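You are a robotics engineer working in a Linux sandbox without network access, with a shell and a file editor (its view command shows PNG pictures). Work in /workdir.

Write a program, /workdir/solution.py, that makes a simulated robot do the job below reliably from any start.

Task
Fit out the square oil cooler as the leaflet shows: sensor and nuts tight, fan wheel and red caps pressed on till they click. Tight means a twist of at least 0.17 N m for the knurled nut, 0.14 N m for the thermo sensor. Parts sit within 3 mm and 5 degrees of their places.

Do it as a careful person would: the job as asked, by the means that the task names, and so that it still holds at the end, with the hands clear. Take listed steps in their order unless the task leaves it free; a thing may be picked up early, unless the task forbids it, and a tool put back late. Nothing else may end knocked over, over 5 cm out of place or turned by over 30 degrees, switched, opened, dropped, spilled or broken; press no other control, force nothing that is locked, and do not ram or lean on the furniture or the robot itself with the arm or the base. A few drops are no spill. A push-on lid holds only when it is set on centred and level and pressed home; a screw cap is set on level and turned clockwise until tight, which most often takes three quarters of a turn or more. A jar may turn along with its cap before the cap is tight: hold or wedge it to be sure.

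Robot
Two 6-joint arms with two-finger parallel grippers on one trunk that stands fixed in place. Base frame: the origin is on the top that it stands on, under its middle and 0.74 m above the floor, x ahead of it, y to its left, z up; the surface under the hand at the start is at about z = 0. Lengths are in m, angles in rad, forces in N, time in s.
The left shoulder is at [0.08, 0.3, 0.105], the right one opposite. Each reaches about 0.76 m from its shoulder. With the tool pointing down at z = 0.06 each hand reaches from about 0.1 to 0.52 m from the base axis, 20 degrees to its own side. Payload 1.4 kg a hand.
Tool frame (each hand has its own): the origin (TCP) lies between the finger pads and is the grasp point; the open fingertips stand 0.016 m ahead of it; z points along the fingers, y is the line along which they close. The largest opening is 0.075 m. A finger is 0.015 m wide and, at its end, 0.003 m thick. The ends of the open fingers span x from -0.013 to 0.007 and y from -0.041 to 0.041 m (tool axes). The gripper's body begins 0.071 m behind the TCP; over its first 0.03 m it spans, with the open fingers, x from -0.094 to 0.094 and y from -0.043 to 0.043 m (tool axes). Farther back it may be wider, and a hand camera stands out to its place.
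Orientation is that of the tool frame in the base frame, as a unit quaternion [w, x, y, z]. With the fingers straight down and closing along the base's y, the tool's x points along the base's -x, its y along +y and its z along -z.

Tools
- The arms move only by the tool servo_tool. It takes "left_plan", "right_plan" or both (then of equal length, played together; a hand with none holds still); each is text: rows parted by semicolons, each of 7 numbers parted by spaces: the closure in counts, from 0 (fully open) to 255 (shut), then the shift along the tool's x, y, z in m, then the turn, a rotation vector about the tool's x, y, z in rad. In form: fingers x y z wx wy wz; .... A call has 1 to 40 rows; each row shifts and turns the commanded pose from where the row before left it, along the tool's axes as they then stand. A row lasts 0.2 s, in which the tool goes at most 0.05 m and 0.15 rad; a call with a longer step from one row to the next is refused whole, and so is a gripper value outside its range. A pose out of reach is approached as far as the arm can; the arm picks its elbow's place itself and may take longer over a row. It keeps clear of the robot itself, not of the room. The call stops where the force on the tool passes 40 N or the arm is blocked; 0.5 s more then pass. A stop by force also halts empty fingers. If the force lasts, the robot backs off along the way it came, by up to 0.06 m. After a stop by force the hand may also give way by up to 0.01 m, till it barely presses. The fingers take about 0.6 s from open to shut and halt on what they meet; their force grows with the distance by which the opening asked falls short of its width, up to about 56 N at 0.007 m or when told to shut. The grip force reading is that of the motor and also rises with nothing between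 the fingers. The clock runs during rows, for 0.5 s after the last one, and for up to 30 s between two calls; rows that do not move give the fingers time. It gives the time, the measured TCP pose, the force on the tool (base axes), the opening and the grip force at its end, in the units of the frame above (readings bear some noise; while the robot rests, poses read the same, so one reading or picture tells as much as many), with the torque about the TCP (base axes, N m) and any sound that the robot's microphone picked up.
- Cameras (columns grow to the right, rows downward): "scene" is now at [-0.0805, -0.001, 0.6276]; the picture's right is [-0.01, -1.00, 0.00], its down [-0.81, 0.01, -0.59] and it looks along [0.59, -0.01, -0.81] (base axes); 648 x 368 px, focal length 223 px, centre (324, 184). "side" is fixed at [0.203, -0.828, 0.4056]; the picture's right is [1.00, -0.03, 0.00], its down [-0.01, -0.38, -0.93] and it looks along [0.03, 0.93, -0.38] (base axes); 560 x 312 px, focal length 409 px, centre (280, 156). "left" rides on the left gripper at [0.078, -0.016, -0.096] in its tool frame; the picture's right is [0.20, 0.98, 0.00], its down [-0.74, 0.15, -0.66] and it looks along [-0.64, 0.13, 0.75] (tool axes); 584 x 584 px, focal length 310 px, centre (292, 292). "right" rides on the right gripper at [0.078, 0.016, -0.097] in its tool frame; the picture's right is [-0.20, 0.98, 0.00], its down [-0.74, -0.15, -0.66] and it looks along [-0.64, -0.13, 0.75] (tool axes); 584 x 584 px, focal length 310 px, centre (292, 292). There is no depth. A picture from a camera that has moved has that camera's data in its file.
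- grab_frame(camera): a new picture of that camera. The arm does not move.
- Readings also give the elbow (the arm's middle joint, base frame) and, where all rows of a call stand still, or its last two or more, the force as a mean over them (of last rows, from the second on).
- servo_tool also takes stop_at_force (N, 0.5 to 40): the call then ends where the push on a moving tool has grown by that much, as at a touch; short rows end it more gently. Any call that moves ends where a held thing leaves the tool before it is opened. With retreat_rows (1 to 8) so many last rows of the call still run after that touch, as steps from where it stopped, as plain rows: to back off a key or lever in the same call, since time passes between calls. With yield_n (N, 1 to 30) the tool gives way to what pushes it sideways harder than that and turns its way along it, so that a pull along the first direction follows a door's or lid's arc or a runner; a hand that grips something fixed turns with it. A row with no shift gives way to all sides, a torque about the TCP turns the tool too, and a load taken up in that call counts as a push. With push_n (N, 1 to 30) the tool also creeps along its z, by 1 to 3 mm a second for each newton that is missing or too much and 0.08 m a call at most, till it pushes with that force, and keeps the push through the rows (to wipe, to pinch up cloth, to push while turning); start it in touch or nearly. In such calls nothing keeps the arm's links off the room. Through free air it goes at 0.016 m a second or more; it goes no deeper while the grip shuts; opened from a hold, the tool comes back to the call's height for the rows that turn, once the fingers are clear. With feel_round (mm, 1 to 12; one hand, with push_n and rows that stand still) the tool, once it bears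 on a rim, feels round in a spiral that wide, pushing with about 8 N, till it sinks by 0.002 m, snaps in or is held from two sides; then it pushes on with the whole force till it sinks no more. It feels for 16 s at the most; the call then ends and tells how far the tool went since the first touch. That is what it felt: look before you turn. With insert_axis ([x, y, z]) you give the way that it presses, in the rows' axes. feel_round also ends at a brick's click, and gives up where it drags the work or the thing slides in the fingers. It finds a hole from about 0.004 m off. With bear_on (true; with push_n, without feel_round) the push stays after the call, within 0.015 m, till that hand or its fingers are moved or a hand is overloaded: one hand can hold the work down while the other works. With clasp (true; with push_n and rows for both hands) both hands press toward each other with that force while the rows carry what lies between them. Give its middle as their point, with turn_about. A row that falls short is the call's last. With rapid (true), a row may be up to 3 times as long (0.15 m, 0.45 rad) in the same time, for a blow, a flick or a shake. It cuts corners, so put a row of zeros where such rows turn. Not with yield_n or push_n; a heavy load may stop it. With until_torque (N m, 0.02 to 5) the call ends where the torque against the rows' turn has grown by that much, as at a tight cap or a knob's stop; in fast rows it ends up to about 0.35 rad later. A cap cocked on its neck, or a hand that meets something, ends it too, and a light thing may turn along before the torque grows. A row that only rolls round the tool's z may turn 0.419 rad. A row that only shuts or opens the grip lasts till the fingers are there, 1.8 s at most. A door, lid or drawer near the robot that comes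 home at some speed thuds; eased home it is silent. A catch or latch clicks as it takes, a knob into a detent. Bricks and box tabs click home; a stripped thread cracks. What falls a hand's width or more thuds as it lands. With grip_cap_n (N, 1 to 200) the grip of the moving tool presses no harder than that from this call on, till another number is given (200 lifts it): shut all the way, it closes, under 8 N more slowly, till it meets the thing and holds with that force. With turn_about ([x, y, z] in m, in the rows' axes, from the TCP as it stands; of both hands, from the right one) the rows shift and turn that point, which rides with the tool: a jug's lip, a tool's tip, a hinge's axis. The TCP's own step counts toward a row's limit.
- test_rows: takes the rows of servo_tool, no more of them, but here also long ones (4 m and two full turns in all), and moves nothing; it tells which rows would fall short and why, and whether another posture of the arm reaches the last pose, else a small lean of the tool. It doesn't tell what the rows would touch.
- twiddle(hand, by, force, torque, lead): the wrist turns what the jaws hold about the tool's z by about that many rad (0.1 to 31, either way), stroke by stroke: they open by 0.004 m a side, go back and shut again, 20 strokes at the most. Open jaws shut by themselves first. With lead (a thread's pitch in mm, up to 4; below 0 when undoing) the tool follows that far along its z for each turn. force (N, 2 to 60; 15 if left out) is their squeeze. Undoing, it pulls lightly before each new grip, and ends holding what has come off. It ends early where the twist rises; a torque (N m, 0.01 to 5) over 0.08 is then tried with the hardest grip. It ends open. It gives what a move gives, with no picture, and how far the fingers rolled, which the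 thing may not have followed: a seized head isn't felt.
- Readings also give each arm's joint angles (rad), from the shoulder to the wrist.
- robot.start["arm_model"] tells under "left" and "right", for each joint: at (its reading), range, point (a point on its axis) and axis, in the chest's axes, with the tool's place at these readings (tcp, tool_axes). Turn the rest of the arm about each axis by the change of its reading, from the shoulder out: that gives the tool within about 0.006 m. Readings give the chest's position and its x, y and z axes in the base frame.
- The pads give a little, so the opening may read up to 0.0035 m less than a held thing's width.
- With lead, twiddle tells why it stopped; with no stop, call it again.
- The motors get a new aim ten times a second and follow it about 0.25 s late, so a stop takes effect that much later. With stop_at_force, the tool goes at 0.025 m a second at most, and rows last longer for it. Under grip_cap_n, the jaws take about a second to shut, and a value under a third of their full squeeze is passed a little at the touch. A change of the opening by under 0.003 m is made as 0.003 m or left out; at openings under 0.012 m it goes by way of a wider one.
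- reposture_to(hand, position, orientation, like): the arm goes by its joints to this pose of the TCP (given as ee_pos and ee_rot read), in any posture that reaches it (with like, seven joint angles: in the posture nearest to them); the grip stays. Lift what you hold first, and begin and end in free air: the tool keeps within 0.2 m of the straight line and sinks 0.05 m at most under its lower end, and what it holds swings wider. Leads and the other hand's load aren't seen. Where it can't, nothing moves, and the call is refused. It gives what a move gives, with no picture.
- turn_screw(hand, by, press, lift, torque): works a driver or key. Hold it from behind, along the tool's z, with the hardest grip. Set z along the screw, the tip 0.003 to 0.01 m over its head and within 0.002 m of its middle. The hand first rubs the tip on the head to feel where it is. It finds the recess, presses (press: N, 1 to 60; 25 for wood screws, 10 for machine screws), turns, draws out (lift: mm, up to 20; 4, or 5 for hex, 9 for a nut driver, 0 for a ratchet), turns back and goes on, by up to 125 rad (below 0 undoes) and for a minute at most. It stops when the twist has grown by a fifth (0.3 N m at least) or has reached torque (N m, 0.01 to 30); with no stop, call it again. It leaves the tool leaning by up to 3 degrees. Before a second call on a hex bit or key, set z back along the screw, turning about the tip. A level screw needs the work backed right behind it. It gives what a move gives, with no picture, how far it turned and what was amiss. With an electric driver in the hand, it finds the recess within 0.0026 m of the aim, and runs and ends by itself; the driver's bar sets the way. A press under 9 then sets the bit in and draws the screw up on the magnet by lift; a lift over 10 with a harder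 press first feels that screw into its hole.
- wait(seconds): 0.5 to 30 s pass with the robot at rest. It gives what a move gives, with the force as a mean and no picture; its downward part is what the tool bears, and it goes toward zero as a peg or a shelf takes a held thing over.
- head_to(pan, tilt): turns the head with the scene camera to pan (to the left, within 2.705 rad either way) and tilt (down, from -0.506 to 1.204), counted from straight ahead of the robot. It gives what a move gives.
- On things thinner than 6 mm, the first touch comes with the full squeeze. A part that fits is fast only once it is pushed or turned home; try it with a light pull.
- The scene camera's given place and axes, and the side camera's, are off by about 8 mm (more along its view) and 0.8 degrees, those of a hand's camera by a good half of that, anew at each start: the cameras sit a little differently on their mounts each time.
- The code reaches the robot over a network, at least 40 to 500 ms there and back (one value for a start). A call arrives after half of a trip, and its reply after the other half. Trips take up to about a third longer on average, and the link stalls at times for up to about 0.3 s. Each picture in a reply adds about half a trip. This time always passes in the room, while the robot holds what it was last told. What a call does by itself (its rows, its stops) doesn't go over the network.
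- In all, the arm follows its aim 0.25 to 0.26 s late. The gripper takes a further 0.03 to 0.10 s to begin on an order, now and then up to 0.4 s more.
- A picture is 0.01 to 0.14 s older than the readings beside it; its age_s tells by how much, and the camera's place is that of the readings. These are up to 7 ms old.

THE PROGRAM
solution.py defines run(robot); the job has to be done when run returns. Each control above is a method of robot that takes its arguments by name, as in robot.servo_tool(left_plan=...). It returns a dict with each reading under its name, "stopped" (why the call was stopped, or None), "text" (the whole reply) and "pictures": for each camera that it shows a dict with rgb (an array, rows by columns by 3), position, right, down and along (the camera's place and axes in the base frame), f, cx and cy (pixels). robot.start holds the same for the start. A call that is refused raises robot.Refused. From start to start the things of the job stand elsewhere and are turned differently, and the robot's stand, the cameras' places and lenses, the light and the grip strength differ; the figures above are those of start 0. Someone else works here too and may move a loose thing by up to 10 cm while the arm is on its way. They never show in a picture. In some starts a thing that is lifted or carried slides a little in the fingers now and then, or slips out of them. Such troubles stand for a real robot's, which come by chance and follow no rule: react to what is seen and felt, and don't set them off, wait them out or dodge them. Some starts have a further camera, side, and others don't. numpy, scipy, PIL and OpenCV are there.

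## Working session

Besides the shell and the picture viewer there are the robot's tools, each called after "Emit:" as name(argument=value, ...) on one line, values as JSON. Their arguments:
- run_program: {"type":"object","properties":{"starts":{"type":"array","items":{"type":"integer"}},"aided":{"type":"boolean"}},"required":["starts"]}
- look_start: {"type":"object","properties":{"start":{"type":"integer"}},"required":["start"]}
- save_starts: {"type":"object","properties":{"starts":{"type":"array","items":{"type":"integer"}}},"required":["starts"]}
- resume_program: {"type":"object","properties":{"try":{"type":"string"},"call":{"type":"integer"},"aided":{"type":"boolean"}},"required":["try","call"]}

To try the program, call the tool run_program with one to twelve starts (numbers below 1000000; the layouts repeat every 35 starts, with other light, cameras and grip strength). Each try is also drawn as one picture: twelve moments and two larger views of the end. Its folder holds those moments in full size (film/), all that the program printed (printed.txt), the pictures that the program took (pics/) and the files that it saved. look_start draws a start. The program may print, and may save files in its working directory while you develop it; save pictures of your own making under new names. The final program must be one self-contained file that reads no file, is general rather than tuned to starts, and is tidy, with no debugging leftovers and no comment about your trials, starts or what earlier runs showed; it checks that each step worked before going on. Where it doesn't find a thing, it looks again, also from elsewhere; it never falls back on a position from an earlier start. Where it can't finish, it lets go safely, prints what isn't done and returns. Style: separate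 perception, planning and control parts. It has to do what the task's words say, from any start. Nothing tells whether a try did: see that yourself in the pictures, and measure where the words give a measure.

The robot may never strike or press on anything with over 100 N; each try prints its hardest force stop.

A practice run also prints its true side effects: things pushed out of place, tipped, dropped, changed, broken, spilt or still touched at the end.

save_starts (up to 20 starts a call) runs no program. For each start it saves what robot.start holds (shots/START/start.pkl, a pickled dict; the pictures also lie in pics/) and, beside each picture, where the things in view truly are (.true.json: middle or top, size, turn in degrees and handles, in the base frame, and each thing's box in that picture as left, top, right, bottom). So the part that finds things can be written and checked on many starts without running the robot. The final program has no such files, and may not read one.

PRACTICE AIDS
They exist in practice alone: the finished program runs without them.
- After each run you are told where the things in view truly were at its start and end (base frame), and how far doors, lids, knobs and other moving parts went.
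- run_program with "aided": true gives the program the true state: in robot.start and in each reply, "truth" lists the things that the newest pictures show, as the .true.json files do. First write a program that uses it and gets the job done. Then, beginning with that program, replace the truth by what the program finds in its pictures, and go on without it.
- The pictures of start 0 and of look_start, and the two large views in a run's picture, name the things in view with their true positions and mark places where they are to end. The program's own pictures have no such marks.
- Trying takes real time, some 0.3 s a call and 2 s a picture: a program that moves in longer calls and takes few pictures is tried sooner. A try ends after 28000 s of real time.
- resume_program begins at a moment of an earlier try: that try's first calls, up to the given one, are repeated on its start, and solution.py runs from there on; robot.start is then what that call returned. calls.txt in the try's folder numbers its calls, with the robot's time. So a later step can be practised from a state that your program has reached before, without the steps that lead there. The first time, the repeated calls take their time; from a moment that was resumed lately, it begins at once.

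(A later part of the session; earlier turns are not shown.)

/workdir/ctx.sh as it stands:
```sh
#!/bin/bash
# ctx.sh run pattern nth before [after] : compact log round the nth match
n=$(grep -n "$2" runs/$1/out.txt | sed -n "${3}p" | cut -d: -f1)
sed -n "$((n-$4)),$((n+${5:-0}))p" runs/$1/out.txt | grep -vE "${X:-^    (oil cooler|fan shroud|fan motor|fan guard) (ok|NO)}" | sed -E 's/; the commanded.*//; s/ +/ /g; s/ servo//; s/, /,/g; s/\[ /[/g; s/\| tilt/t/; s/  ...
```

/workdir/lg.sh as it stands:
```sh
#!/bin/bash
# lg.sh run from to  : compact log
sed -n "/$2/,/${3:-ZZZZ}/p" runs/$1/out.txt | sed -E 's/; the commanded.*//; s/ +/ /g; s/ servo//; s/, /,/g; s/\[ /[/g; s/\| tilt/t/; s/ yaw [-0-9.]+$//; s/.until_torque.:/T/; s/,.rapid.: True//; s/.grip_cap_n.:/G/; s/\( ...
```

Emit:
run_program(starts=[105,106,107,108,109,110,111,112,113,114,115,116], aided=true)

```text
start 105: the program ran to its end; ended at 1468 s after 630 calls; force stops 0; side effects: none; picture: runs/027_start105/film.png
truly, at the start (base frame, m): square oil cooler middle [0.262, 0.125, 0.069], turned 180.0 degrees; fan shroud middle [0.276, 0.411, 0.03], turned -175.0 degrees; fan motor middle [0.445, 0.263, 0.02], turned 154.0 degrees; fan guard middle [0.243, -0.223, 0.009], turned 75.0 degrees; rubber spacer middle [0.459, 0.041, 0.006], turned -30.0 degrees; rubber spacer middle [0.352, -0.054, 0.006], turned 100.0 degrees; rubber spacer middle [0.316, -0.013, 0.006], turned -168.0 degrees; rubber spacer middle [0.404, -0.021, 0.006], turned -141.0 degrees; fan wheel middle [0.497, 0.45, 0.012], turned -87.0 degrees; knurled nut middle [0.475, 0.173, 0.008], turned -56.0 degrees; knurled nut middle [0.418, -0.341, 0.008], turned 57.0 degrees; knurled nut middle [0.487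, 0.108, 0.008], turned 65.0 degrees; knurled nut middle [0.452, -0.266, 0.008], turned -95.0 degrees; port cap middle [0.246, 0.289, 0.008], turned -82.0 degrees; port cap middle [0.191, -0.036, 0.008], turned -151.0 degrees; thermo sensor middle [0.386, -0.292, 0.018], turned 96.0 degrees
truly, at the end (base frame, m): square oil cooler middle [0.262, 0.125, 0.069], turned 180.0 degrees; fan shroud middle [0.262, 0.125, 0.087], turned 90.0 degrees; fan motor middle [0.262, 0.125, 0.081], turned 124.0 degrees; fan guard middle [0.262, 0.124, 0.125], turned 90.0 degrees; rubber spacer middle [0.334, 0.053, 0.051], turned -30.0 degrees; rubber spacer middle [0.19, 0.053, 0.051], turned 80.0 degrees; rubber spacer middle [0.19, 0.197, 0.051], turned -148.0 degrees; rubber spacer middle [0.335, 0.197, 0.051], turned -130.0 degrees; fan wheel middle [0.261, 0.125, 0.101], turned -143.0 degrees; knurled nut middle [0.19, 0.197, 0.129], turned -137.0 degrees; knurled nut middle [0.334, 0.053, 0.129], turned 43.0 degrees; knurled nut middle [0.19, 0.053, 0.129], turned -13.0 degrees; knurled nut middle [0.334, 0.197, 0.129], turned -64.0 degrees; port cap middle [0.148, 0.165, 0.059], turned -103.0 degrees; port cap middle [0.376, 0.165, 0.059], turned -110.0 degrees; thermo sensor middle [0.148, 0.085, 0.065], turned 169.0 degrees
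The oil cooler is fitted out.
calls 630 views 104 real s 3836

start 106: the program ran to its end; ended at 1478 s after 666 calls; force stops 0; side effects: none; picture: runs/027_start106/film.png
truly, at the start (base frame, m): square oil cooler middle [0.246, 0.086, 0.069], turned 98.0 degrees; fan shroud middle [0.303, 0.39, 0.03], turned -91.0 degrees; fan motor middle [0.47, 0.257, 0.02], turned 43.0 degrees; fan guard middle [0.268, -0.236, 0.009], turned -2.0 degrees; rubber spacer middle [0.382, 0.135, 0.006], turned -169.0 degrees; rubber spacer middle [0.283, -0.12, 0.006], turned -97.0 degrees; rubber spacer middle [0.64, -0.232, 0.006], turned -155.0 degrees; rubber spacer middle [0.395, 0.018, 0.006], turned 116.0 degrees; fan wheel middle [0.551, 0.426, 0.012], turned -47.0 degrees; knurled nut middle [0.555, -0.173, 0.008], turned -30.0 degrees; knurled nut middle [0.417, -0.117, 0.008], turned 164.0 degrees; knurled nut middle [0.479, -0.16, 0.008], turned -39.0 degrees; knurled nut middle [0.413, -0.234, 0.008], turned -175.0 degrees; port cap middle [0.475, 0.008, 0.008], turned 128.0 degrees; port cap middle [0.485, 0.167, 0.008], turned 96.0 degrees; thermo sensor middle [0.453, 0.093, 0.018], turned -76.0 degrees
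truly, at the end (base frame, m): square oil cooler middle [0.247, 0.086, 0.069], turned 98.0 degrees; fan shroud middle [0.246, 0.087, 0.087], turned -172.0 degrees; fan motor middle [0.245, 0.087, 0.081], turned 1.0 degrees; fan guard middle [0.247, 0.086, 0.125], turned 8.0 degrees; rubber spacer middle [0.185, 0.005, 0.051], turned -69.0 degrees; rubber spacer middle [0.328, 0.025, 0.051], turned -119.0 degrees; rubber spacer middle [0.308, 0.167, 0.051], turned 124.0 degrees; fan wheel middle [0.244, 0.087, 0.101], turned -115.0 degrees; knurled nut middle [0.328, 0.025, 0.129], turned -55.0 degrees; knurled nut middle [0.166, 0.148, 0.129], turned 113.0 degrees; knurled nut middle [0.308, 0.167, 0.129], turned -35.0 degrees; knurled nut middle [0.185, 0.005, 0.129], turned -170.0 degrees; port cap middle [0.302, -0.021, 0.059], turned 135.0 degrees; port cap middle [0.271, 0.205, 0.059], turned -166.0 degrees; thermo sensor middle [0.192, 0.194, 0.065], turned -61.0 degrees; scrap tray middle [0.3, -0.41, 0.013], turned -90.0 degrees
The oil cooler is fitted out.
calls 666 views 109 real s 3748

start 107: the program ran to its end; ended at 1471 s after 715 calls; force stops 0; side effects: none; picture: runs/027_start107/film.png
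truly, at the start (base frame, m): square oil cooler middle [0.253, 0.236, 0.069], turned -88.0 degrees; fan shroud middle [0.166, 0.497, 0.03], turned -100.0 degrees; fan motor middle [0.4, 0.401, 0.02], turned 82.0 degrees; fan guard middle [0.199, -0.069, 0.009], turned 96.0 degrees; rubber spacer middle [0.45, -0.196, 0.006], turned -116.0 degrees; rubber spacer middle [0.562, -0.099, 0.006], turned 7.0 degrees; rubber spacer middle [0.498, 0.302, 0.006], turned 178.0 degrees; rubber spacer middle [0.337, -0.165, 0.006], turned -174.0 degrees; fan wheel middle [0.589, 0.529, 0.012], turned 80.0 degrees; knurled nut middle [0.41, 0.197, 0.008], turned -52.0 degrees; knurled nut middle [0.501, 0.028, 0.008], turned -107.0 degrees; knurled nut middle [0.392, -0.068, 0.008], turned -109.0 degrees; knurled nut middle [0.6, -0.188, 0.008], turned -126.0 degrees; port cap middle [0.434, 0.121, 0.008], turned -45.0 degrees; port cap middle [0.444, 0.474, 0.008], turned -20.0 degrees; thermo sensor middle [0.482, -0.135, 0.018], turned 133.0 degrees
truly, at the end (base frame, m): square oil cooler middle [0.253, 0.235, 0.069], turned -88.0 degrees; fan shroud middle [0.254, 0.235, 0.087], turned -179.0 degrees; fan motor middle [0.253, 0.236, 0.081], turned 43.0 degrees; fan guard middle [0.254, 0.235, 0.125], turned -179.0 degrees; rubber spacer middle [0.323, 0.31, 0.051], turned -35.0 degrees; rubber spacer middle [0.327, 0.165, 0.051], turned 70.0 degrees; rubber spacer middle [0.183, 0.162, 0.051], turned -161.0 degrees; fan wheel middle [0.254, 0.236, 0.101], turned 63.0 degrees; knurled nut middle [0.179, 0.305, 0.129], turned 174.0 degrees; knurled nut middle [0.323, 0.309, 0.129], turned -127.0 degrees; knurled nut middle [0.183, 0.162, 0.129], turned -173.0 degrees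; knurled nut middle [0.327, 0.165, 0.129], turned 103.0 degrees; port cap middle [0.21, 0.348, 0.059], turned -3.0 degrees; port cap middle [0.216, 0.12, 0.059], turned -98.0 degrees; thermo sensor middle [0.296, 0.123, 0.065], turned 135.0 degrees; scrap tray middle [0.3, -0.31, 0.013], turned -90.0 degrees
Setback: the fan shroud does not lie as it seemed to.
The oil cooler is fitted out.
calls 715 views 115 real s 3812

start 108: the program ran to its end; ended at 1506 s after 662 calls; force stops 0; side effects: none; picture: runs/027_start108/film.png
truly, at the start (base frame, m): square oil cooler middle [0.325, 0.29, 0.069], turned -90.0 degrees; fan shroud middle [0.28, 0.567, 0.03], turned 66.0 degrees; fan motor middle [0.487, 0.506, 0.02], turned 86.0 degrees; fan guard middle [0.203, -0.015, 0.009], turned -26.0 degrees; rubber spacer middle [0.206, 0.18, 0.006], turned 112.0 degrees; rubber spacer middle [0.447, 0.322, 0.006], turned -55.0 degrees; rubber spacer middle [0.339, 0.108, 0.006], turned 144.0 degrees; rubber spacer middle [0.549, -0.057, 0.006], turned -134.0 degrees; fan wheel middle [0.588, 0.623, 0.012], turned -89.0 degrees; knurled nut middle [0.449, 0.153, 0.008], turned 49.0 degrees; knurled nut middle [0.397, -0.049, 0.008], turned -151.0 degrees; knurled nut middle [0.481, -0.057, 0.008], turned -15.0 degrees; knurled nut middle [0.459, 0.029, 0.008], turned 167.0 degrees; port cap middle [0.49, 0.379, 0.008], turned -9.0 degrees; port cap middle [0.478, 0.273, 0.008], turned -5.0 degrees; thermo sensor middle [0.443, 0.216, 0.018], turned 21.0 degrees
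truly, at the end (base frame, m): square oil cooler middle [0.325, 0.29, 0.069], turned -90.0 degrees; fan shroud middle [0.325, 0.29, 0.087], turned 0.0 degrees; fan motor middle [0.325, 0.29, 0.081], turned 45.0 degrees; fan guard middle [0.325, 0.29, 0.125], turned 0.0 degrees; rubber spacer middle [0.254, 0.218, 0.051], turned -68.0 degrees; rubber spacer middle [0.398, 0.218, 0.051], turned -66.0 degrees; fan wheel middle [0.324, 0.29, 0.101], turned -124.0 degrees; knurled nut middle [0.253, 0.362, 0.129], turned 21.0 degrees; knurled nut middle [0.397, 0.362, 0.129], turned -155.0 degrees; knurled nut middle [0.397, 0.218, 0.129], turned 19.0 degrees; knurled nut middle [0.253, 0.218, 0.129], turned 117.0 degrees; port cap middle [0.285, 0.176, 0.059], turned -109.0 degrees; port cap middle [0.286, 0.404, 0.06], turned -36.0 degrees; thermo sensor middle [0.365, 0.176, 0.065], turned -50.0 degrees; scrap tray middle [0.3, -0.21, 0.013], turned -90.0 degrees; burnt insulator middle [0.42, -0.21, 0.016], turned 90.0 degrees
The oil cooler is fitted out.
calls 662 views 111 real s 3999

start 109: the program ran to its end; ended at 1503 s after 696 calls; force stops 0; side effects: none; picture: runs/027_start109/film.png
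truly, at the start (base frame, m): square oil cooler middle [0.215, 0.054, 0.069], turned 85.0 degrees; fan shroud middle [0.237, 0.385, 0.03], turned -50.0 degrees; fan motor middle [0.395, 0.29, 0.02], turned -165.0 degrees; fan guard middle [0.29, -0.227, 0.009], turned -59.0 degrees; rubber spacer middle [0.486, -0.097, 0.006], turned -101.0 degrees; rubber spacer middle [0.435, -0.33, 0.006], turned 18.0 degrees; rubber spacer middle [0.637, -0.257, 0.006], turned -11.0 degrees; rubber spacer middle [0.522, -0.253, 0.006], turned 66.0 degrees; fan wheel middle [0.433, 0.435, 0.012], turned 3.0 degrees; knurled nut middle [0.352, 0.16, 0.008], turned -173.0 degrees; knurled nut middle [0.363, 0.012, 0.008], turned 143.0 degrees; knurled nut middle [0.49, -0.046, 0.008], turned -97.0 degrees; knurled nut middle [0.681, -0.192, 0.008], turned -93.0 degrees; port cap middle [0.402, -0.073, 0.008], turned 36.0 degrees; port cap middle [0.469, 0.33, 0.008], turned 19.0 degrees; thermo sensor middle [0.499, -0.208, 0.018], turned 69.0 degrees
truly, at the end (base frame, m): square oil cooler middle [0.215, 0.055, 0.069], turned 85.0 degrees; fan shroud middle [0.215, 0.054, 0.087], turned -95.0 degrees; fan motor middle [0.215, 0.053, 0.081], turned 139.0 degrees; fan guard middle [0.215, 0.055, 0.125], turned -5.0 degrees; rubber spacer middle [0.15, 0.133, 0.051], turned -105.0 degrees; rubber spacer middle [0.137, -0.011, 0.051], turned 86.0 degrees; rubber spacer middle [0.281, -0.024, 0.051], turned 42.0 degrees; rubber spacer middle [0.294, 0.12, 0.051], turned 121.0 degrees; fan wheel middle [0.214, 0.053, 0.101], turned -77.0 degrees; knurled nut middle [0.15, 0.133, 0.129], turned 82.0 degrees; knurled nut middle [0.293, 0.12, 0.129], turned 156.0 degrees; knurled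 nut middle [0.137, -0.011, 0.129], turned -135.0 degrees; knurled nut middle [0.28, -0.024, 0.129], turned -92.0 degrees; port cap middle [0.244, -0.063, 0.059], turned 61.0 degrees; port cap middle [0.265, 0.164, 0.059], turned -56.0 degrees; thermo sensor middle [0.185, 0.172, 0.065], turned 104.0 degrees
The oil cooler is fitted out.
calls 696 views 112 real s 4080

start 110: the program ran to its end; ended at 1399 s after 692 calls; force stops 0; side effects: none; picture: runs/027_start110/film.png
truly, at the start (base frame, m): square oil cooler middle [0.269, 0.196, 0.069], turned -92.0 degrees; fan shroud middle [0.248, 0.514, 0.03], turned -67.0 degrees; fan motor middle [0.468, 0.314, 0.02], turned 135.0 degrees; fan guard middle [0.259, -0.123, 0.009], turned -61.0 degrees; rubber spacer middle [0.487, 0.132, 0.006], turned -18.0 degrees; rubber spacer middle [0.464, 0.017, 0.006], turned -143.0 degrees; rubber spacer middle [0.418, -0.039, 0.006], turned 9.0 degrees; rubber spacer middle [0.592, -0.123, 0.006], turned -111.0 degrees; fan wheel middle [0.601, 0.546, 0.012], turned -44.0 degrees; knurled nut middle [0.411, -0.149, 0.008], turned 41.0 degrees; knurled nut middle [0.517, -0.074, 0.008], turned -81.0 degrees; knurled nut middle [0.584, -0.183, 0.008], turned -17.0 degrees; knurled nut middle [0.407, -0.262, 0.008], turned -146.0 degrees; port cap middle [0.42, 0.166, 0.008], turned -163.0 degrees; port cap middle [0.277, 0.018, 0.008], turned -71.0 degrees; thermo sensor middle [0.467, -0.044, 0.018], turned 14.0 degrees
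truly, at the end (base frame, m): square oil cooler middle [0.269, 0.196, 0.069], turned -92.0 degrees; fan shroud middle [0.27, 0.196, 0.087], turned 178.0 degrees; fan motor middle [0.27, 0.196, 0.081], turned 103.0 degrees; fan guard middle [0.27, 0.196, 0.125], turned -2.0 degrees; rubber spacer middle [0.194, 0.127, 0.051], turned -169.0 degrees; rubber spacer middle [0.344, 0.266, 0.051], turned 46.0 degrees; rubber spacer middle [0.338, 0.121, 0.051], turned -20.0 degrees; fan wheel middle [0.269, 0.196, 0.101], turned -75.0 degrees; knurled nut middle [0.2, 0.271, 0.129], turned 83.0 degrees; knurled nut middle [0.194, 0.127, 0.129], turned -91.0 degrees; knurled nut middle [0.338, 0.121, 0.129], turned -159.0 degrees; knurled nut middle [0.344, 0.265, 0.129], turned -121.0 degrees; port cap middle [0.225, 0.084, 0.06], turned 166.0 degrees; port cap middle [0.234, 0.311, 0.06], turned -3.0 degrees; thermo sensor middle [0.305, 0.08, 0.065], turned 27.0 degrees; scrap tray middle [0.3, -0.31, 0.013], turned -90.0 degrees
The oil cooler is fitted out.
calls 692 views 114 real s 3719

start 111: the program ran to its end; ended at 1474 s after 715 calls; force stops 0; side effects: none; picture: runs/027_start111/film.png
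truly, at the start (base frame, m): square oil cooler middle [0.289, 0.125, 0.069], turned -83.0 degrees; fan shroud middle [0.225, 0.427, 0.03], turned -180.0 degrees; fan motor middle [0.484, 0.361, 0.02], turned 133.0 degrees; fan guard middle [0.239, -0.177, 0.009], turned -83.0 degrees; rubber spacer middle [0.48, 0.012, 0.006], turned -68.0 degrees; rubber spacer middle [0.498, 0.073, 0.006], turned -55.0 degrees; rubber spacer middle [0.521, -0.218, 0.006], turned 9.0 degrees; rubber spacer middle [0.419, -0.121, 0.006], turned -81.0 degrees; fan wheel middle [0.488, 0.498, 0.012], turned -119.0 degrees; knurled nut middle [0.616, -0.176, 0.008], turned -107.0 degrees; knurled nut middle [0.486, -0.17, 0.008], turned 94.0 degrees; knurled nut middle [0.42, -0.279, 0.008], turned -159.0 degrees; knurled nut middle [0.474, -0.127, 0.008], turned 171.0 degrees; port cap middle [0.454, 0.257, 0.008], turned 124.0 degrees; port cap middle [0.341, 0.378, 0.008], turned 120.0 degrees; thermo sensor middle [0.619, -0.245, 0.018], turned 152.0 degrees
truly, at the end (base frame, m): square oil cooler middle [0.29, 0.125, 0.069], turned -83.0 degrees; fan shroud middle [0.291, 0.125, 0.087], turned 97.0 degrees; fan motor middle [0.29, 0.125, 0.081], turned 60.0 degrees; fan guard middle [0.291, 0.125, 0.125], turned -83.0 degrees; rubber spacer middle [0.228, 0.044, 0.051], turned -70.0 degrees; rubber spacer middle [0.371, 0.063, 0.051], turned 114.0 degrees; rubber spacer middle [0.352, 0.206, 0.051], turned 31.0 degrees; fan wheel middle [0.29, 0.126, 0.101], turned -177.0 degrees; knurled nut middle [0.37, 0.063, 0.129], turned -48.0 degrees; knurled nut middle [0.228, 0.045, 0.129], turned 81.0 degrees; knurled nut middle [0.352, 0.206, 0.129], turned -49.0 degrees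; knurled nut middle [0.209, 0.188, 0.129], turned 167.0 degrees; port cap middle [0.265, 0.007, 0.059], turned 71.0 degrees; port cap middle [0.236, 0.233, 0.059], turned 87.0 degrees; thermo sensor middle [0.344, 0.017, 0.065], turned 168.0 degrees; scrap tray middle [0.3, -0.36, 0.013], turned -90.0 degrees
The oil cooler is fitted out.
calls 715 views 117 real s 3780

start 112: the program ran to its end; ended at 1698 s after 722 calls; force stops 0; side effects: none; picture: runs/027_start112/film.png
truly, at the start (base frame, m): square oil cooler middle [0.243, 0.28, 0.069], turned -103.0 degrees; fan shroud middle [0.347, 0.647, 0.03], turned -172.0 degrees; fan motor middle [0.347, 0.501, 0.02], turned 146.0 degrees; fan guard middle [0.196, 0.019, 0.009], turned -6.0 degrees; rubber spacer middle [0.484, 0.247, 0.006], turned -83.0 degrees; rubber spacer middle [0.471, 0.022, 0.006], turned 137.0 degrees; rubber spacer middle [0.34, -0.006, 0.006], turned -25.0 degrees; rubber spacer middle [0.364, 0.082, 0.006], turned -104.0 degrees; fan wheel middle [0.62, 0.613, 0.012], turned -78.0 degrees; knurled nut middle [0.347, -0.071, 0.008], turned 101.0 degrees; knurled nut middle [0.525, -0.039, 0.008], turned -178.0 degrees; knurled nut middle [0.4, 0.242, 0.008], turned 165.0 degrees; knurled nut middle [0.604, -0.042, 0.008], turned -132.0 degrees; port cap middle [0.412, 0.291, 0.008], turned -84.0 degrees; port cap middle [0.474, 0.347, 0.008], turned -44.0 degrees; thermo sensor middle [0.616, 0.013, 0.018], turned -133.0 degrees
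truly, at the end (base frame, m): square oil cooler middle [0.244, 0.28, 0.069], turned -103.0 degrees; fan shroud middle [0.245, 0.28, 0.087], turned 167.0 degrees; fan motor middle [0.245, 0.28, 0.081], turned 104.0 degrees; fan guard middle [0.244, 0.281, 0.125], turned 77.0 degrees; rubber spacer middle [0.331, 0.335, 0.051], turned 176.0 degrees; rubber spacer middle [0.19, 0.366, 0.051], turned 82.0 degrees; rubber spacer middle [0.158, 0.225, 0.051], turned -105.0 degrees; fan wheel middle [0.244, 0.28, 0.101], turned -105.0 degrees; knurled nut middle [0.19, 0.366, 0.129], turned 109.0 degrees; knurled nut middle [0.299, 0.194, 0.129], turned -146.0 degrees; knurled nut middle [0.158, 0.226, 0.129], turned 28.0 degrees; knurled nut middle [0.33, 0.335, 0.129], turned -63.0 degrees; port cap middle [0.181, 0.178, 0.059], turned -147.0 degrees; port cap middle [0.23, 0.4, 0.059], turned -76.0 degrees; thermo sensor middle [0.259, 0.16, 0.065], turned -62.0 degrees; scrap tray middle [0.3, -0.21, 0.013], turned -90.0 degrees
Setback: the oil cooler is not where it was.
Setback: the oil cooler is not where it was.
The oil cooler is fitted out.
calls 722 views 115 real s 4231

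start 113: the program ran to its end; ended at 1292 s after 660 calls; force stops 0; side effects: none; picture: runs/027_start113/film.png
truly, at the start (base frame, m): square oil cooler middle [0.29, 0.301, 0.069], turned -11.0 degrees; fan shroud middle [0.293, 0.533, 0.03], turned 94.0 degrees; fan motor middle [0.485, 0.349, 0.02], turned -92.0 degrees; fan guard middle [0.209, -0.115, 0.009], turned 68.0 degrees; rubber spacer middle [0.633, -0.064, 0.006], turned 10.0 degrees; rubber spacer middle [0.42, -0.094, 0.006], turned -93.0 degrees; rubber spacer middle [0.45, -0.22, 0.006], turned 138.0 degrees; rubber spacer middle [0.464, 0.054, 0.006], turned 100.0 degrees; fan wheel middle [0.49, 0.567, 0.012], turned 173.0 degrees; knurled nut middle [0.226, 0.122, 0.008], turned 27.0 degrees; knurled nut middle [0.192, 0.031, 0.008], turned -175.0 degrees; knurled nut middle [0.412, 0.079, 0.008], turned -41.0 degrees; knurled nut middle [0.518, -0.196, 0.008], turned 134.0 degrees; port cap middle [0.162, 0.123, 0.008], turned -143.0 degrees; port cap middle [0.344, 0.143, 0.008], turned 15.0 degrees; thermo sensor middle [0.306, 0.084, 0.018], turned -23.0 degrees
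truly, at the end (base frame, m): square oil cooler middle [0.29, 0.302, 0.069], turned -11.0 degrees; fan shroud middle [0.29, 0.302, 0.087], turned 80.0 degrees; fan motor middle [0.29, 0.302, 0.081], turned -112.0 degrees; fan guard middle [0.289, 0.301, 0.125], turned 169.0 degrees; rubber spacer middle [0.374, 0.36, 0.051], turned 100.0 degrees; rubber spacer middle [0.232, 0.386, 0.051], turned 26.0 degrees; rubber spacer middle [0.347, 0.218, 0.051], turned -161.0 degrees; rubber spacer middle [0.206, 0.244, 0.051], turned 121.0 degrees; fan wheel middle [0.291, 0.303, 0.101], turned 144.0 degrees; knurled nut middle [0.206, 0.244, 0.129], turned 2.0 degrees; knurled nut middle [0.232, 0.386, 0.129], turned -133.0 degrees; knurled nut middle [0.347, 0.218, 0.129], turned -69.0 degrees; knurled nut middle [0.374, 0.359, 0.129], turned -178.0 degrees; port cap middle [0.17, 0.283, 0.059], turned -63.0 degrees; port cap middle [0.395, 0.241, 0.059], turned 51.0 degrees; thermo sensor middle [0.409, 0.32, 0.065], turned 30.0 degrees
Setback: the port cap does not lie as it seemed to.
Setback: the port cap does not lie as it seemed to.
The oil cooler is fitted out.
calls 660 views 111 real s 3593

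start 114: the program ran to its end; ended at 1597 s after 808 calls; force stops 0; side effects: none; picture: runs/027_start114/film.png
truly, at the start (base frame, m): square oil cooler middle [0.299, 0.277, 0.069], turned -74.0 degrees; fan shroud middle [0.18, 0.556, 0.03], turned -109.0 degrees; fan motor middle [0.472, 0.385, 0.02], turned -79.0 degrees; fan guard middle [0.208, -0.035, 0.009], turned -153.0 degrees; rubber spacer middle [0.624, 0.015, 0.006], turned -22.0 degrees; rubber spacer middle [0.398, 0.061, 0.006], turned -173.0 degrees; rubber spacer middle [0.446, -0.01, 0.006], turned 25.0 degrees; rubber spacer middle [0.57, -0.09, 0.006], turned 7.0 degrees; fan wheel middle [0.578, 0.642, 0.012], turned 101.0 degrees; knurled nut middle [0.484, 0.145, 0.008], turned -84.0 degrees; knurled nut middle [0.482, 0.045, 0.008], turned -132.0 degrees; knurled nut middle [0.391, 0.009, 0.008], turned 61.0 degrees; knurled nut middle [0.549, -0.023, 0.008], turned -150.0 degrees; port cap middle [0.478, 0.297, 0.008], turned 49.0 degrees; port cap middle [0.332, 0.511, 0.008], turned -111.0 degrees; thermo sensor middle [0.348, 0.082, 0.018], turned 165.0 degrees
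truly, at the end (base frame, m): square oil cooler middle [0.299, 0.277, 0.069], turned -73.0 degrees; fan shroud middle [0.299, 0.277, 0.087], turned -163.0 degrees; fan motor middle [0.299, 0.277, 0.081], turned -135.0 degrees; fan guard middle [0.299, 0.278, 0.125], turned -73.0 degrees; rubber spacer middle [0.388, 0.23, 0.051], turned -65.0 degrees; rubber spacer middle [0.209, 0.326, 0.051], turned -117.0 degrees; rubber spacer middle [0.25, 0.188, 0.051], turned 41.0 degrees; fan wheel middle [0.3, 0.277, 0.101], turned 59.0 degrees; knurled nut middle [0.25, 0.188, 0.129], turned -158.0 degrees; knurled nut middle [0.347, 0.367, 0.129], turned -116.0 degrees; knurled nut middle [0.209, 0.326, 0.129], turned 63.0 degrees; knurled nut middle [0.388, 0.229, 0.129], turned -125.0 degrees; port cap middle [0.293, 0.157, 0.059], turned 76.0 degrees; port cap middle [0.228, 0.375, 0.059], turned -126.0 degrees; thermo sensor middle [0.37, 0.18, 0.065], turned -172.0 degrees; scrap tray middle [0.3, -0.21, 0.013], turned -90.0 degrees
Setback: the rubber spacer does not lie as it seemed to.
Setback: the rubber spacer needs another grip.
Setback: the rubber spacer does not lie as it seemed to.
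Setback: the fan wheel slipped out of the fingers.
Setback: the knurled nut slipped out of the fingers.
The oil cooler is fitted out.
calls 808 views 135 real s 3878

start 115: the program ran to its end; ended at 1464 s after 698 calls; force stops 0; side effects: none; picture: runs/027_start115/film.png
truly, at the start (base frame, m): square oil cooler middle [0.304, 0.213, 0.069], turned -90.0 degrees; fan shroud middle [0.184, 0.491, 0.03], turned 165.0 degrees; fan motor middle [0.471, 0.331, 0.02], turned 57.0 degrees; fan guard middle [0.28, -0.05, 0.009], turned -97.0 degrees; rubber spacer middle [0.466, 0.0, 0.006], turned 11.0 degrees; rubber spacer middle [0.447, 0.134, 0.006], turned 72.0 degrees; rubber spacer middle [0.499, -0.127, 0.006], turned 171.0 degrees; rubber spacer middle [0.452, -0.096, 0.006], turned -118.0 degrees; fan wheel middle [0.472, 0.513, 0.012], turned 23.0 degrees; knurled nut middle [0.344, -0.188, 0.008], turned -62.0 degrees; knurled nut middle [0.411, -0.023, 0.008], turned -107.0 degrees; knurled nut middle [0.422, -0.261, 0.008], turned 24.0 degrees; knurled nut middle [0.464, -0.177, 0.008], turned 100.0 degrees; port cap middle [0.428, 0.199, 0.008], turned 88.0 degrees; port cap middle [0.478, 0.26, 0.008], turned 143.0 degrees; thermo sensor middle [0.565, -0.128, 0.018], turned -79.0 degrees
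truly, at the end (base frame, m): square oil cooler middle [0.304, 0.213, 0.069], turned -90.0 degrees; fan shroud middle [0.304, 0.212, 0.087], turned 90.0 degrees; fan motor middle [0.304, 0.212, 0.081], turned -12.0 degrees; fan guard middle [0.305, 0.214, 0.125], turned -90.0 degrees; rubber spacer middle [0.232, 0.141, 0.051], turned -3.0 degrees; rubber spacer middle [0.232, 0.285, 0.051], turned 107.0 degrees; rubber spacer middle [0.377, 0.142, 0.051], turned -101.0 degrees; rubber spacer middle [0.376, 0.286, 0.051], turned 4.0 degrees; fan wheel middle [0.304, 0.211, 0.101], turned 20.0 degrees; knurled nut middle [0.233, 0.141, 0.129], turned -37.0 degrees; knurled nut middle [0.232, 0.284, 0.129], turned -136.0 degrees; knurled nut middle [0.377, 0.142, 0.129], turned 46.0 degrees; knurled nut middle [0.376, 0.286, 0.129], turned -177.0 degrees; port cap middle [0.263, 0.327, 0.059], turned 108.0 degrees; port cap middle [0.265, 0.099, 0.059], turned 155.0 degrees; thermo sensor middle [0.345, 0.099, 0.065], turned 37.0 degrees
The oil cooler is fitted out.
calls 698 views 118 real s 3835

start 116: the program ran to its end; ended at 1732 s after 760 calls; force stops 0; side effects: none; picture: runs/027_start116/film.png
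truly, at the start (base frame, m): square oil cooler middle [0.223, 0.241, 0.069], turned 81.0 degrees; fan shroud middle [0.138, 0.497, 0.03], turned -173.0 degrees; fan motor middle [0.421, 0.361, 0.02], turned 168.0 degrees; fan guard middle [0.217, -0.06, 0.009], turned 163.0 degrees; rubber spacer middle [0.293, -0.194, 0.006], turned 4.0 degrees; rubber spacer middle [0.442, -0.266, 0.006], turned 25.0 degrees; rubber spacer middle [0.398, -0.104, 0.006], turned 103.0 degrees; rubber spacer middle [0.508, -0.126, 0.006], turned 83.0 degrees; fan wheel middle [0.439, 0.523, 0.012], turned 123.0 degrees; knurled nut middle [0.368, -0.016, 0.008], turned -52.0 degrees; knurled nut middle [0.428, 0.081, 0.008], turned -177.0 degrees; knurled nut middle [0.419, 0.193, 0.008], turned -127.0 degrees; knurled nut middle [0.626, -0.058, 0.008], turned 96.0 degrees; port cap middle [0.499, 0.011, 0.008], turned 14.0 degrees; port cap middle [0.437, -0.167, 0.008], turned 110.0 degrees; thermo sensor middle [0.369, 0.277, 0.018], turned -50.0 degrees
truly, at the end (base frame, m): square oil cooler middle [0.223, 0.241, 0.069], turned 81.0 degrees; fan shroud middle [0.223, 0.241, 0.087], turned 81.0 degrees; fan motor middle [0.223, 0.241, 0.081], turned 138.0 degrees; fan guard middle [0.223, 0.241, 0.125], turned 171.0 degrees; rubber spacer middle [0.14, 0.182, 0.051], turned 34.0 degrees; rubber spacer middle [0.282, 0.159, 0.051], turned 46.0 degrees; rubber spacer middle [0.163, 0.324, 0.051], turned -163.0 degrees; rubber spacer middle [0.305, 0.301, 0.051], turned 153.0 degrees; fan wheel middle [0.224, 0.241, 0.101], turned 74.0 degrees; knurled nut middle [0.305, 0.301, 0.129], turned -50.0 degrees; knurled nut middle [0.14, 0.182, 0.129], turned 86.0 degrees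; knurled nut middle [0.163, 0.324, 0.129], turned -109.0 degrees; knurled nut middle [0.282, 0.159, 0.129], turned 93.0 degrees; port cap middle [0.28, 0.347, 0.059], turned -176.0 degrees; port cap middle [0.244, 0.122, 0.059], turned 140.0 degrees; thermo sensor middle [0.201, 0.36, 0.065], turned -69.0 degrees
Setback: the fan guard slipped out of the fingers.
The oil cooler is fitted out.
calls 760 views 118 real s 4400
```

```bash
cd /workdir; X='^ZZZ' W=150 ./ctx.sh 027_start112 "not where it was" 1 9 3; echo ----; X='^ZZZ' W=150 ./ctx.sh 027_start112 "not where it was" 2 8 22;  echo ---- 113; W=150 ./ctx.sh 027_start113 "does not lie" 1 5 0; W=150 ./ctx.sh 027_start113 "does not lie" 2 5 0
```

```text
 lag [-1. 0.2 -2. ]
#57 l 3 p [308.7 49.6 30.8] F [-0.2,-0.3,1.3] w 39.0 0.1  lag [-1. -0.2 -0.9]
#58 l 1 {G 30} p [308.7 50.7 29.5] F [0.2,-0.3,1.5] w 22.6 30.2 
#59 l 5 p [309.1 51.3 70.6] F [-0.2,-0.2,-1.9] w 22.6 30.5 
PLAN left score 0.73 lean 0 seat [114. 40. 47.] cpu 0.0
#60 l 8 p [252.8 142.7 105.5] F [0.7,-1.3,0.0] w 22.6 31.0 
#61 view 14 oil cooler NO 0.67 0.31 sur 5.0 d[0. 0. 0.] (245.3 260.2 0.1 t 0.0 0.2 yaw -105.2) true [243. 280.] z[0. 138.] tilt 0
PRINT Setback: the oil cooler is not where it was.
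#62 l 8 p [254.7 143.5 176.3] F [-2.2,1.5,-2.6] w 22.6 30.5  lag [1.5 0.6 1.1]
#63 r 1 p [290.8 -299.8 276.3] F [0.1,-0.9,-1.1] w 36.6 0.1 
----
#94 l 10 {T 0.22} p [261. 162.9 74.3] F [1.9,-2.0,1.4] w 22.7 26.0 
#95 l 10 {G 25} p [256.5 164.5 75.6] F [-1.2,-0.1,-0.9] w 22.8 25.6 
#96 l 10 {T 0.22} p [261.8 163.6 73.7] F [0.4,-2.7,0.8] w 22.7 25.9 
#97 l 10 {G 25} p [257.6 163.8 75. ] F [-3.5,2.1,0.3] w 22.7 25.7 
#98 l 20 {T 0.22} p [260.8 162.8 73.5] F [0.2,0.3,-0.6] w 22.8 25.5 ['stopped in row 20 : the torque grew by the amount asked
#99 l 1 p [260.5 163. 73.5] F [-0.6,1.3,-0.1] w 33.7 0.0 
#100 view 19 oil cooler NO 0.41 0.32 sur 3.3 d[0. 0. 0.] (248.6 283.1 -0.0 t 0.1 0.1 yaw -103.2) true [243. 280.] z[0. 138.] tilt 0
PRINT Setback: the oil cooler is not where it was.
#101 l 1 p [260.8 163.3 73.5] F [-1.0,0.0,0.4] w 36.7 0.2 
#102 l 11 p [261.9 165.9 172.7] F [-2.7,0.7,-3.4] w 36.7 0.1  lag [-0.1 1.6 -0.6]
#103 r 1 p [290.3 -300.1 277.3] F [-0.5,0.3,-0.7] w 36.6 0.1 
#104 pic scene view 20 FOUND oil cooler (242.7 278.5 0.0 t -0.0 -0.0 yaw -102.8) true [243. 280.] z[0. 138.] tilt 0
 FOUND thermo sensor (256.5 158.4 47.4 t -0.0 -0.0 yaw -177.7) true [257. 160.] z[47. 82.] tilt 0
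SWING left lean 0 arc 130
#105 l 1 p [262.1 165.4 172.7] F [-1.4,0.2,-1.1] w 33.7 0.1 
#106 l 25 p [252.6 162.7 117. ] F [-2.1,1.1,-0.7] w 33.7 0.1 
#107 view 21 oil cooler ok 0.68 0.35 sur 3.3 d[-5.1 3.3 0. ] (243.7 279.4 -0.0 t 0.0 0.0 yaw -102.9) true [243. 280.] z[0. 138.] tilt 0
 thermo sensor ok 0.82 1.00 sur 1.3 d[-0. -0.3 -0.4] (257.4 159.5 47.1 t 0.1 -0.0 yaw -176.8) true [257. 160.] z[47. 82.] tilt 0
#108 l 3 p [257.5 163.6 106.9] F [0.1,-1.5,1.4] w 33.7 0.1  lag [0.8 -0.6 0.5]
#109 l 6 p [256.6 163.6 76.3] F [1.1,-0.3,1.5] w 33.7 0.0  lag [0.4 -0.2 -0.3]
#110 l 3 {G 25} p [256.3 163.9 73.9] F [0.6,-2.2,2.0] w 22.7 25.2 
#111 l 26 {T 0.22} p [242.9 150.3 70.5] F [0.1,-0.5,-0.2] w 0.0 39.9 ['stopped in row 23 : the held thing left the tool
#112 l 1 p [243.3 150.6 70.5] F [0.1,-0.3,0.9] w 34.0 0.0 
#113 view 22 oil cooler ok 0.47 0.30 sur 2.1 d[-2.5 1.5 -0.4] (244.0 279.6 -0.0 t 0.0 -0.0 yaw -102.8) true [244. 280.] z[0. 138.] tilt 0
---- 113
#94 l 20 p [345.6 135. 58.8] F [-5.6,2.8,0.2] w 41.6 0.0 
#95 view 18 port cap NO 0.18 1.00 sur 4.5 d[0. -0. 0.] (344.7 145.4 -0.0 t -0.0 -0.0 yaw -0.0) true [386. 142.] z[0. 16.] tilt 0
 knurled nut ok 0.78 0.59 sur 0.7 d[-1. -1.6 -0. ] (412.1 80.9 0.0 t 0.0 0.0 yaw 0.0) true [412. 79.] z[0. 16.] tilt 0
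 FOUND port cap (381.6 144.0 -0.0 t -0.0 0.0 yaw 0.0) true [386. 142.] z[0. 16.] tilt 0
PRINT Setback: the port cap does not lie as it seemed to.
#98 l 1 p [345.6 134.6 58.6] F [-2.1,2.3,-1.2] w 41.6 0.0 
#99 l 3 p [377.1 135.1 52.7] F [-4.6,1.6,-0.8] w 41.6 0.2 
#100 view 19 port cap NO 0.21 0.93 sur 3.8 d[0. 0. 0.] (381.6 144.0 -0.0 t -0.0 0.0 yaw 0.0) true [410. 140.] z[0. 16.] tilt 0
 FOUND port cap (410.1 144.9 -0.0 t -0.0 0.0 yaw -0.0) true [410. 140.] z[0. 16.] tilt 0
PRINT Setback: the port cap does not lie as it seemed to.
```

View /workdir/runs/027_start114/film.png

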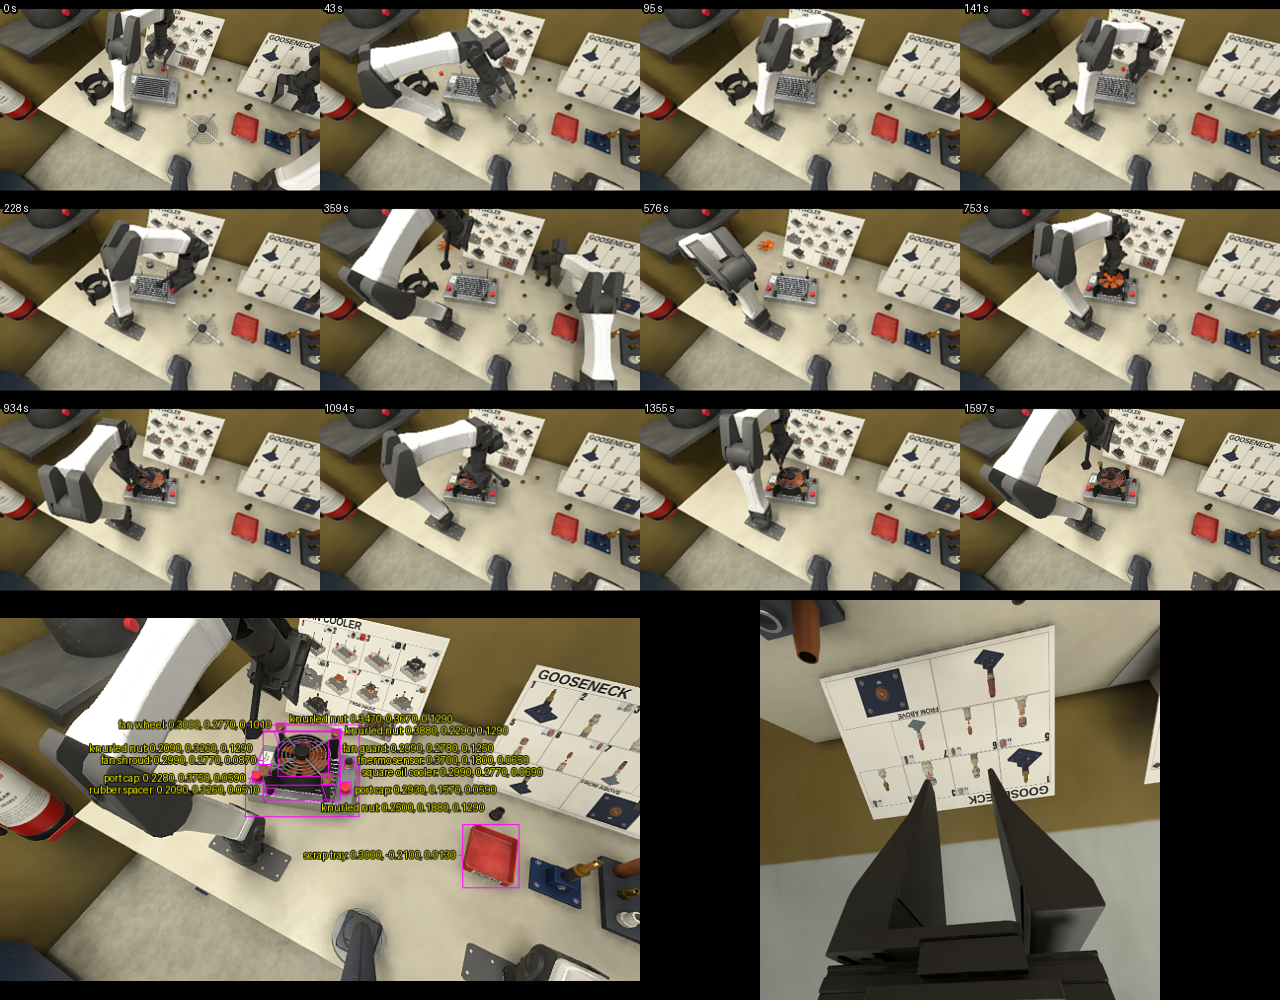

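```bash
cd /workdir && sed -n '1,/^#62 /p' runs/027_start112/out.txt | grep -E "view|cooler|sur [3-9]|sensor|TAKE|TOW|PLAN" | sed -E 's/ +/ /g; s/\| tilt[^)]*yaw/yaw/; s/z\[.*//; s/share //' | cut -c1-130; echo; W=140 ./lg.sh 027_start112 "^#63 " "^#92 " | grep -E "view|cooler|sensor|FOUND"
```

```text
#1 pic scene view 0
 FOUND oil cooler (237.0 295.1 -0.0 yaw -102.4) true [243. 280.] 
#2 pic left view 1
#3 pic right view 2
#6 pic scene view 3
LOOK_ABOUT ['fan wheel', 'thermo sensor', 'knurled nut']
#8 pic right view 4
 oil cooler ok sup 0.62 0.39 sur 2.6 d[10.9 1.8 6.2] (243.2 281.3 0.0 yaw -102.7) true [243. 280.] 
LOOK_ABOUT ['fan wheel', 'thermo sensor']
#11 pic left view 5
LOOK_ABOUT ['fan wheel', 'thermo sensor']
#13 pic left view 6
LOOK_ABOUT ['thermo sensor']
#16 pic left view 7
 FOUND thermo sensor (618.3 13.7 0.0 yaw 47.7) true [616. 13.] 
TAKE thermo sensor (618.3 13.7 0.0 yaw 47.7) real 98 cpu 18
PLAN right score 0.51 lean 45 RELAY [316. 50. 0.] cpu 5.7
#22 pic right view 8
 thermo sensor ok sup 0.65 1.00 sur 1.2 d[ 0.9 -1.3 3.5] (618.1 13.8 0.0 yaw 46.3) true [616. 13.] 
 knurled nut ok sup 0.59 1.00 sur 3.1 d[-0.8 0.2 0.2] (606.9 -41.9 -0.0 yaw -0.9) true [604. -42.] 
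#25 pic right view 9
 thermo sensor ok sup 0.63 1.00 sur 1.1 d[0.1 0.3 0.2] (618.0 13.8 0.0 yaw 46.2) true [616. 13.] 
PLAN right score 0.64 lean 44 RELAY [316. 50. 0.] cpu 0.9
#43 pic right view 10
 oil cooler ok sup 0.71 0.64 sur 5.0 d[22.9 3.1 -6.2] (241.8 267.9 0.0 yaw -104.6) true [243. 280.] 
 knurled nut NO sup 0.72 0.64 sur 5.4 d[0. 0. 0.] (400.1 242.4 -0.0 yaw -0.0) true [400. 242.] 
 rubber spacer ok sup 0.64 1.00 sur 3.3 d[-3.1 9.3 -1.1] (338.4 1.8 -0.1 yaw 0.0) true [340. -6.] 
 thermo sensor ok sup 0.65 0.73 sur 0.4 d[-0. -0.1 1. ] (320.4 47.4 16.2 yaw 89.4) true [317. 44.] 
#49 pic right view 11
 thermo sensor ok sup 0.64 1.00 sur 2.2 d[-0.7 -0. -1.3] (314.6 49.4 -0.0 yaw 88.9) true [311. 46.] 
TAKE thermo sensor (311.7 47.4 -0.0 yaw 89.6) real 209 cpu 27
PLAN left score 0.76 lean 0 seat [114. 40. 47.] cpu 0.7
#53 pic left view 12
 thermo sensor ok sup 0.81 1.00 sur 1.3 d[-0.2 0.1 1. ] (311.7 47.2 -0.0 yaw 90.0) true [311. 46.] 
 fan guard ok sup 0.57 0.52 sur 4.6 d[-0.1 1.9 0.9] (196.0 19.1 0.1 yaw -6.3) true [196. 19.] 
#55 pic left view 13
 thermo sensor ok sup 0.78 1.00 sur 2.0 d[ 0.4 -0.5 -0.3] (312.2 47.5 -0.1 yaw 90.3) true [311. 46.] 
 fan guard ok sup 0.56 0.48 sur 3.7 d[-0.2 0.3 0.7] (196.9 20.5 0.2 yaw -6.6) true [196. 19.] 
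PLAN left score 0.73 lean 0 seat [114. 40. 47.] cpu 0.0
#61 pic left view 14
 oil cooler NO sup 0.67 0.31 sur 5.0 d[0. 0. 0.] (245.3 260.2 0.1 yaw -105.2) true [243. 280.] 
PRINT Setback: the oil cooler is not where it was.

#64 pic scene view 15 FOUND oil cooler (242.6 278.9 -0.0 t 0.0 0.0 yaw -102.8) true [243. 280.] z[0. 138.] tilt 0
#66 view 16 oil cooler ok 0.69 0.35 sur 3.1 d[-2.2 2.3 -2.9] (248.1 283.0 -0.0 t 0.0 0.0 yaw -103.1) true [243. 280.] z[0. 138.] tilt 0
 thermo sensor ok 0.82 0.74 sur 1.2 d[-0.2 0.9 -0.8] (258.4 157.8 75.0 t -0.3 -0.2 yaw 116.7) true [254. 155.] z[74. 109.] tilt 1
#69 view 17 oil cooler ok 0.68 0.31 sur 1.1 d[-0.4 -0.3 0.1] (248.7 283.0 -0.0 t 0.0 0.0 yaw -103.2) true [243. 280.] z[0. 138.] tilt 0
 thermo sensor ok 0.77 0.76 sur 0.8 d[-0.1 -0. -0.2] (261.6 163.2 61.1 t -0.1 0.2 yaw 116.7) true [257. 161.] z[60. 96.] tilt 1
#78 view 18 oil cooler ok 0.70 0.34 sur 1.9 d[1.2 -2.4 -0.3] (248.6 283.1 -0.0 t 0.1 0.1 yaw -103.2) true [243. 280.] z[0. 138.] tilt 0
 thermo sensor ok 0.86 1.00 sur 0.8 d[0.1 -0.2 -0. ] (261.6 163.2 51.9 t 0.1 0.0 yaw 117.9) true [257. 160.] z[52. 87.] tilt 0
```

```bash
cd /workdir && cat show.py | head -30; python3 show.py 027_start112 10 1.5; grep -hE "^    (oil cooler|fan shroud|fan guard|fan wheel|fan motor) ok" runs/027*/out.txt runs/024_start{54,65,66,67,69,26,28}/out.txt | awk '{for(i=1;i<=NF;i++) if($i=="sur"){s=int($(i+1)); n[$1" "$2" "s]++}} END{for(k in n) print k,n[k]}' | sort | tr '\n' ';'
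```

```text
"""show.py run view[,view..] [scale] [radius]: outlines as believed after the view"""
from dev2 import *
K={k.name:k for k in KINDS}
V_=pickle.load(open(f'runs/{sys.argv[1]}/views.pkl','rb'));ims=[]
sc=float(sys.argv[3]) if len(sys.argv)>3 else 1.5
for i in map(int,sys.argv[2].split(',')):
    v=V_[i];pic=Picture(v['pic']);best={}
    for f in v['fits']:
        if f['share']>0.03 and (f['kind'] not in best or f['support']>best[f['kind']]['support']): best[f['kind']]=f
    items=[(K[f['kind']].solids,f['frame'],[(K[n].solids,T) for n,T in f['others']]+[(gripper_blocks(v['hands'][v['name']][1]),f['tool'])]) for f in best.values()] if not os.environ.get('RAW') else []
    ims.append(draw(pic,items,sc,crop=(300,300,float(sys.argv[4])) if len(sys.argv)>4 else None))
mont(ims,int(os.environ.get('C',2)),rot=True)
fan guard 0 167;fan guard 1 265;fan guard 2 105;fan guard 3 25;fan guard 4 3;fan motor 0 111;fan motor 1 197;fan motor 2 101;fan motor 3 39;fan motor 4 17;fan shroud 0 216;fan shroud 1 186;fan shroud 2 144;fan shroud 3 122;fan shroud 4 22;fan wheel 0 103;fan wheel 1 60;fan wheel 2 3;oil cooler 0 498;oil cooler 1 423;oil cooler 2 139;oil cooler 3 39;oil cooler 5 1;
```

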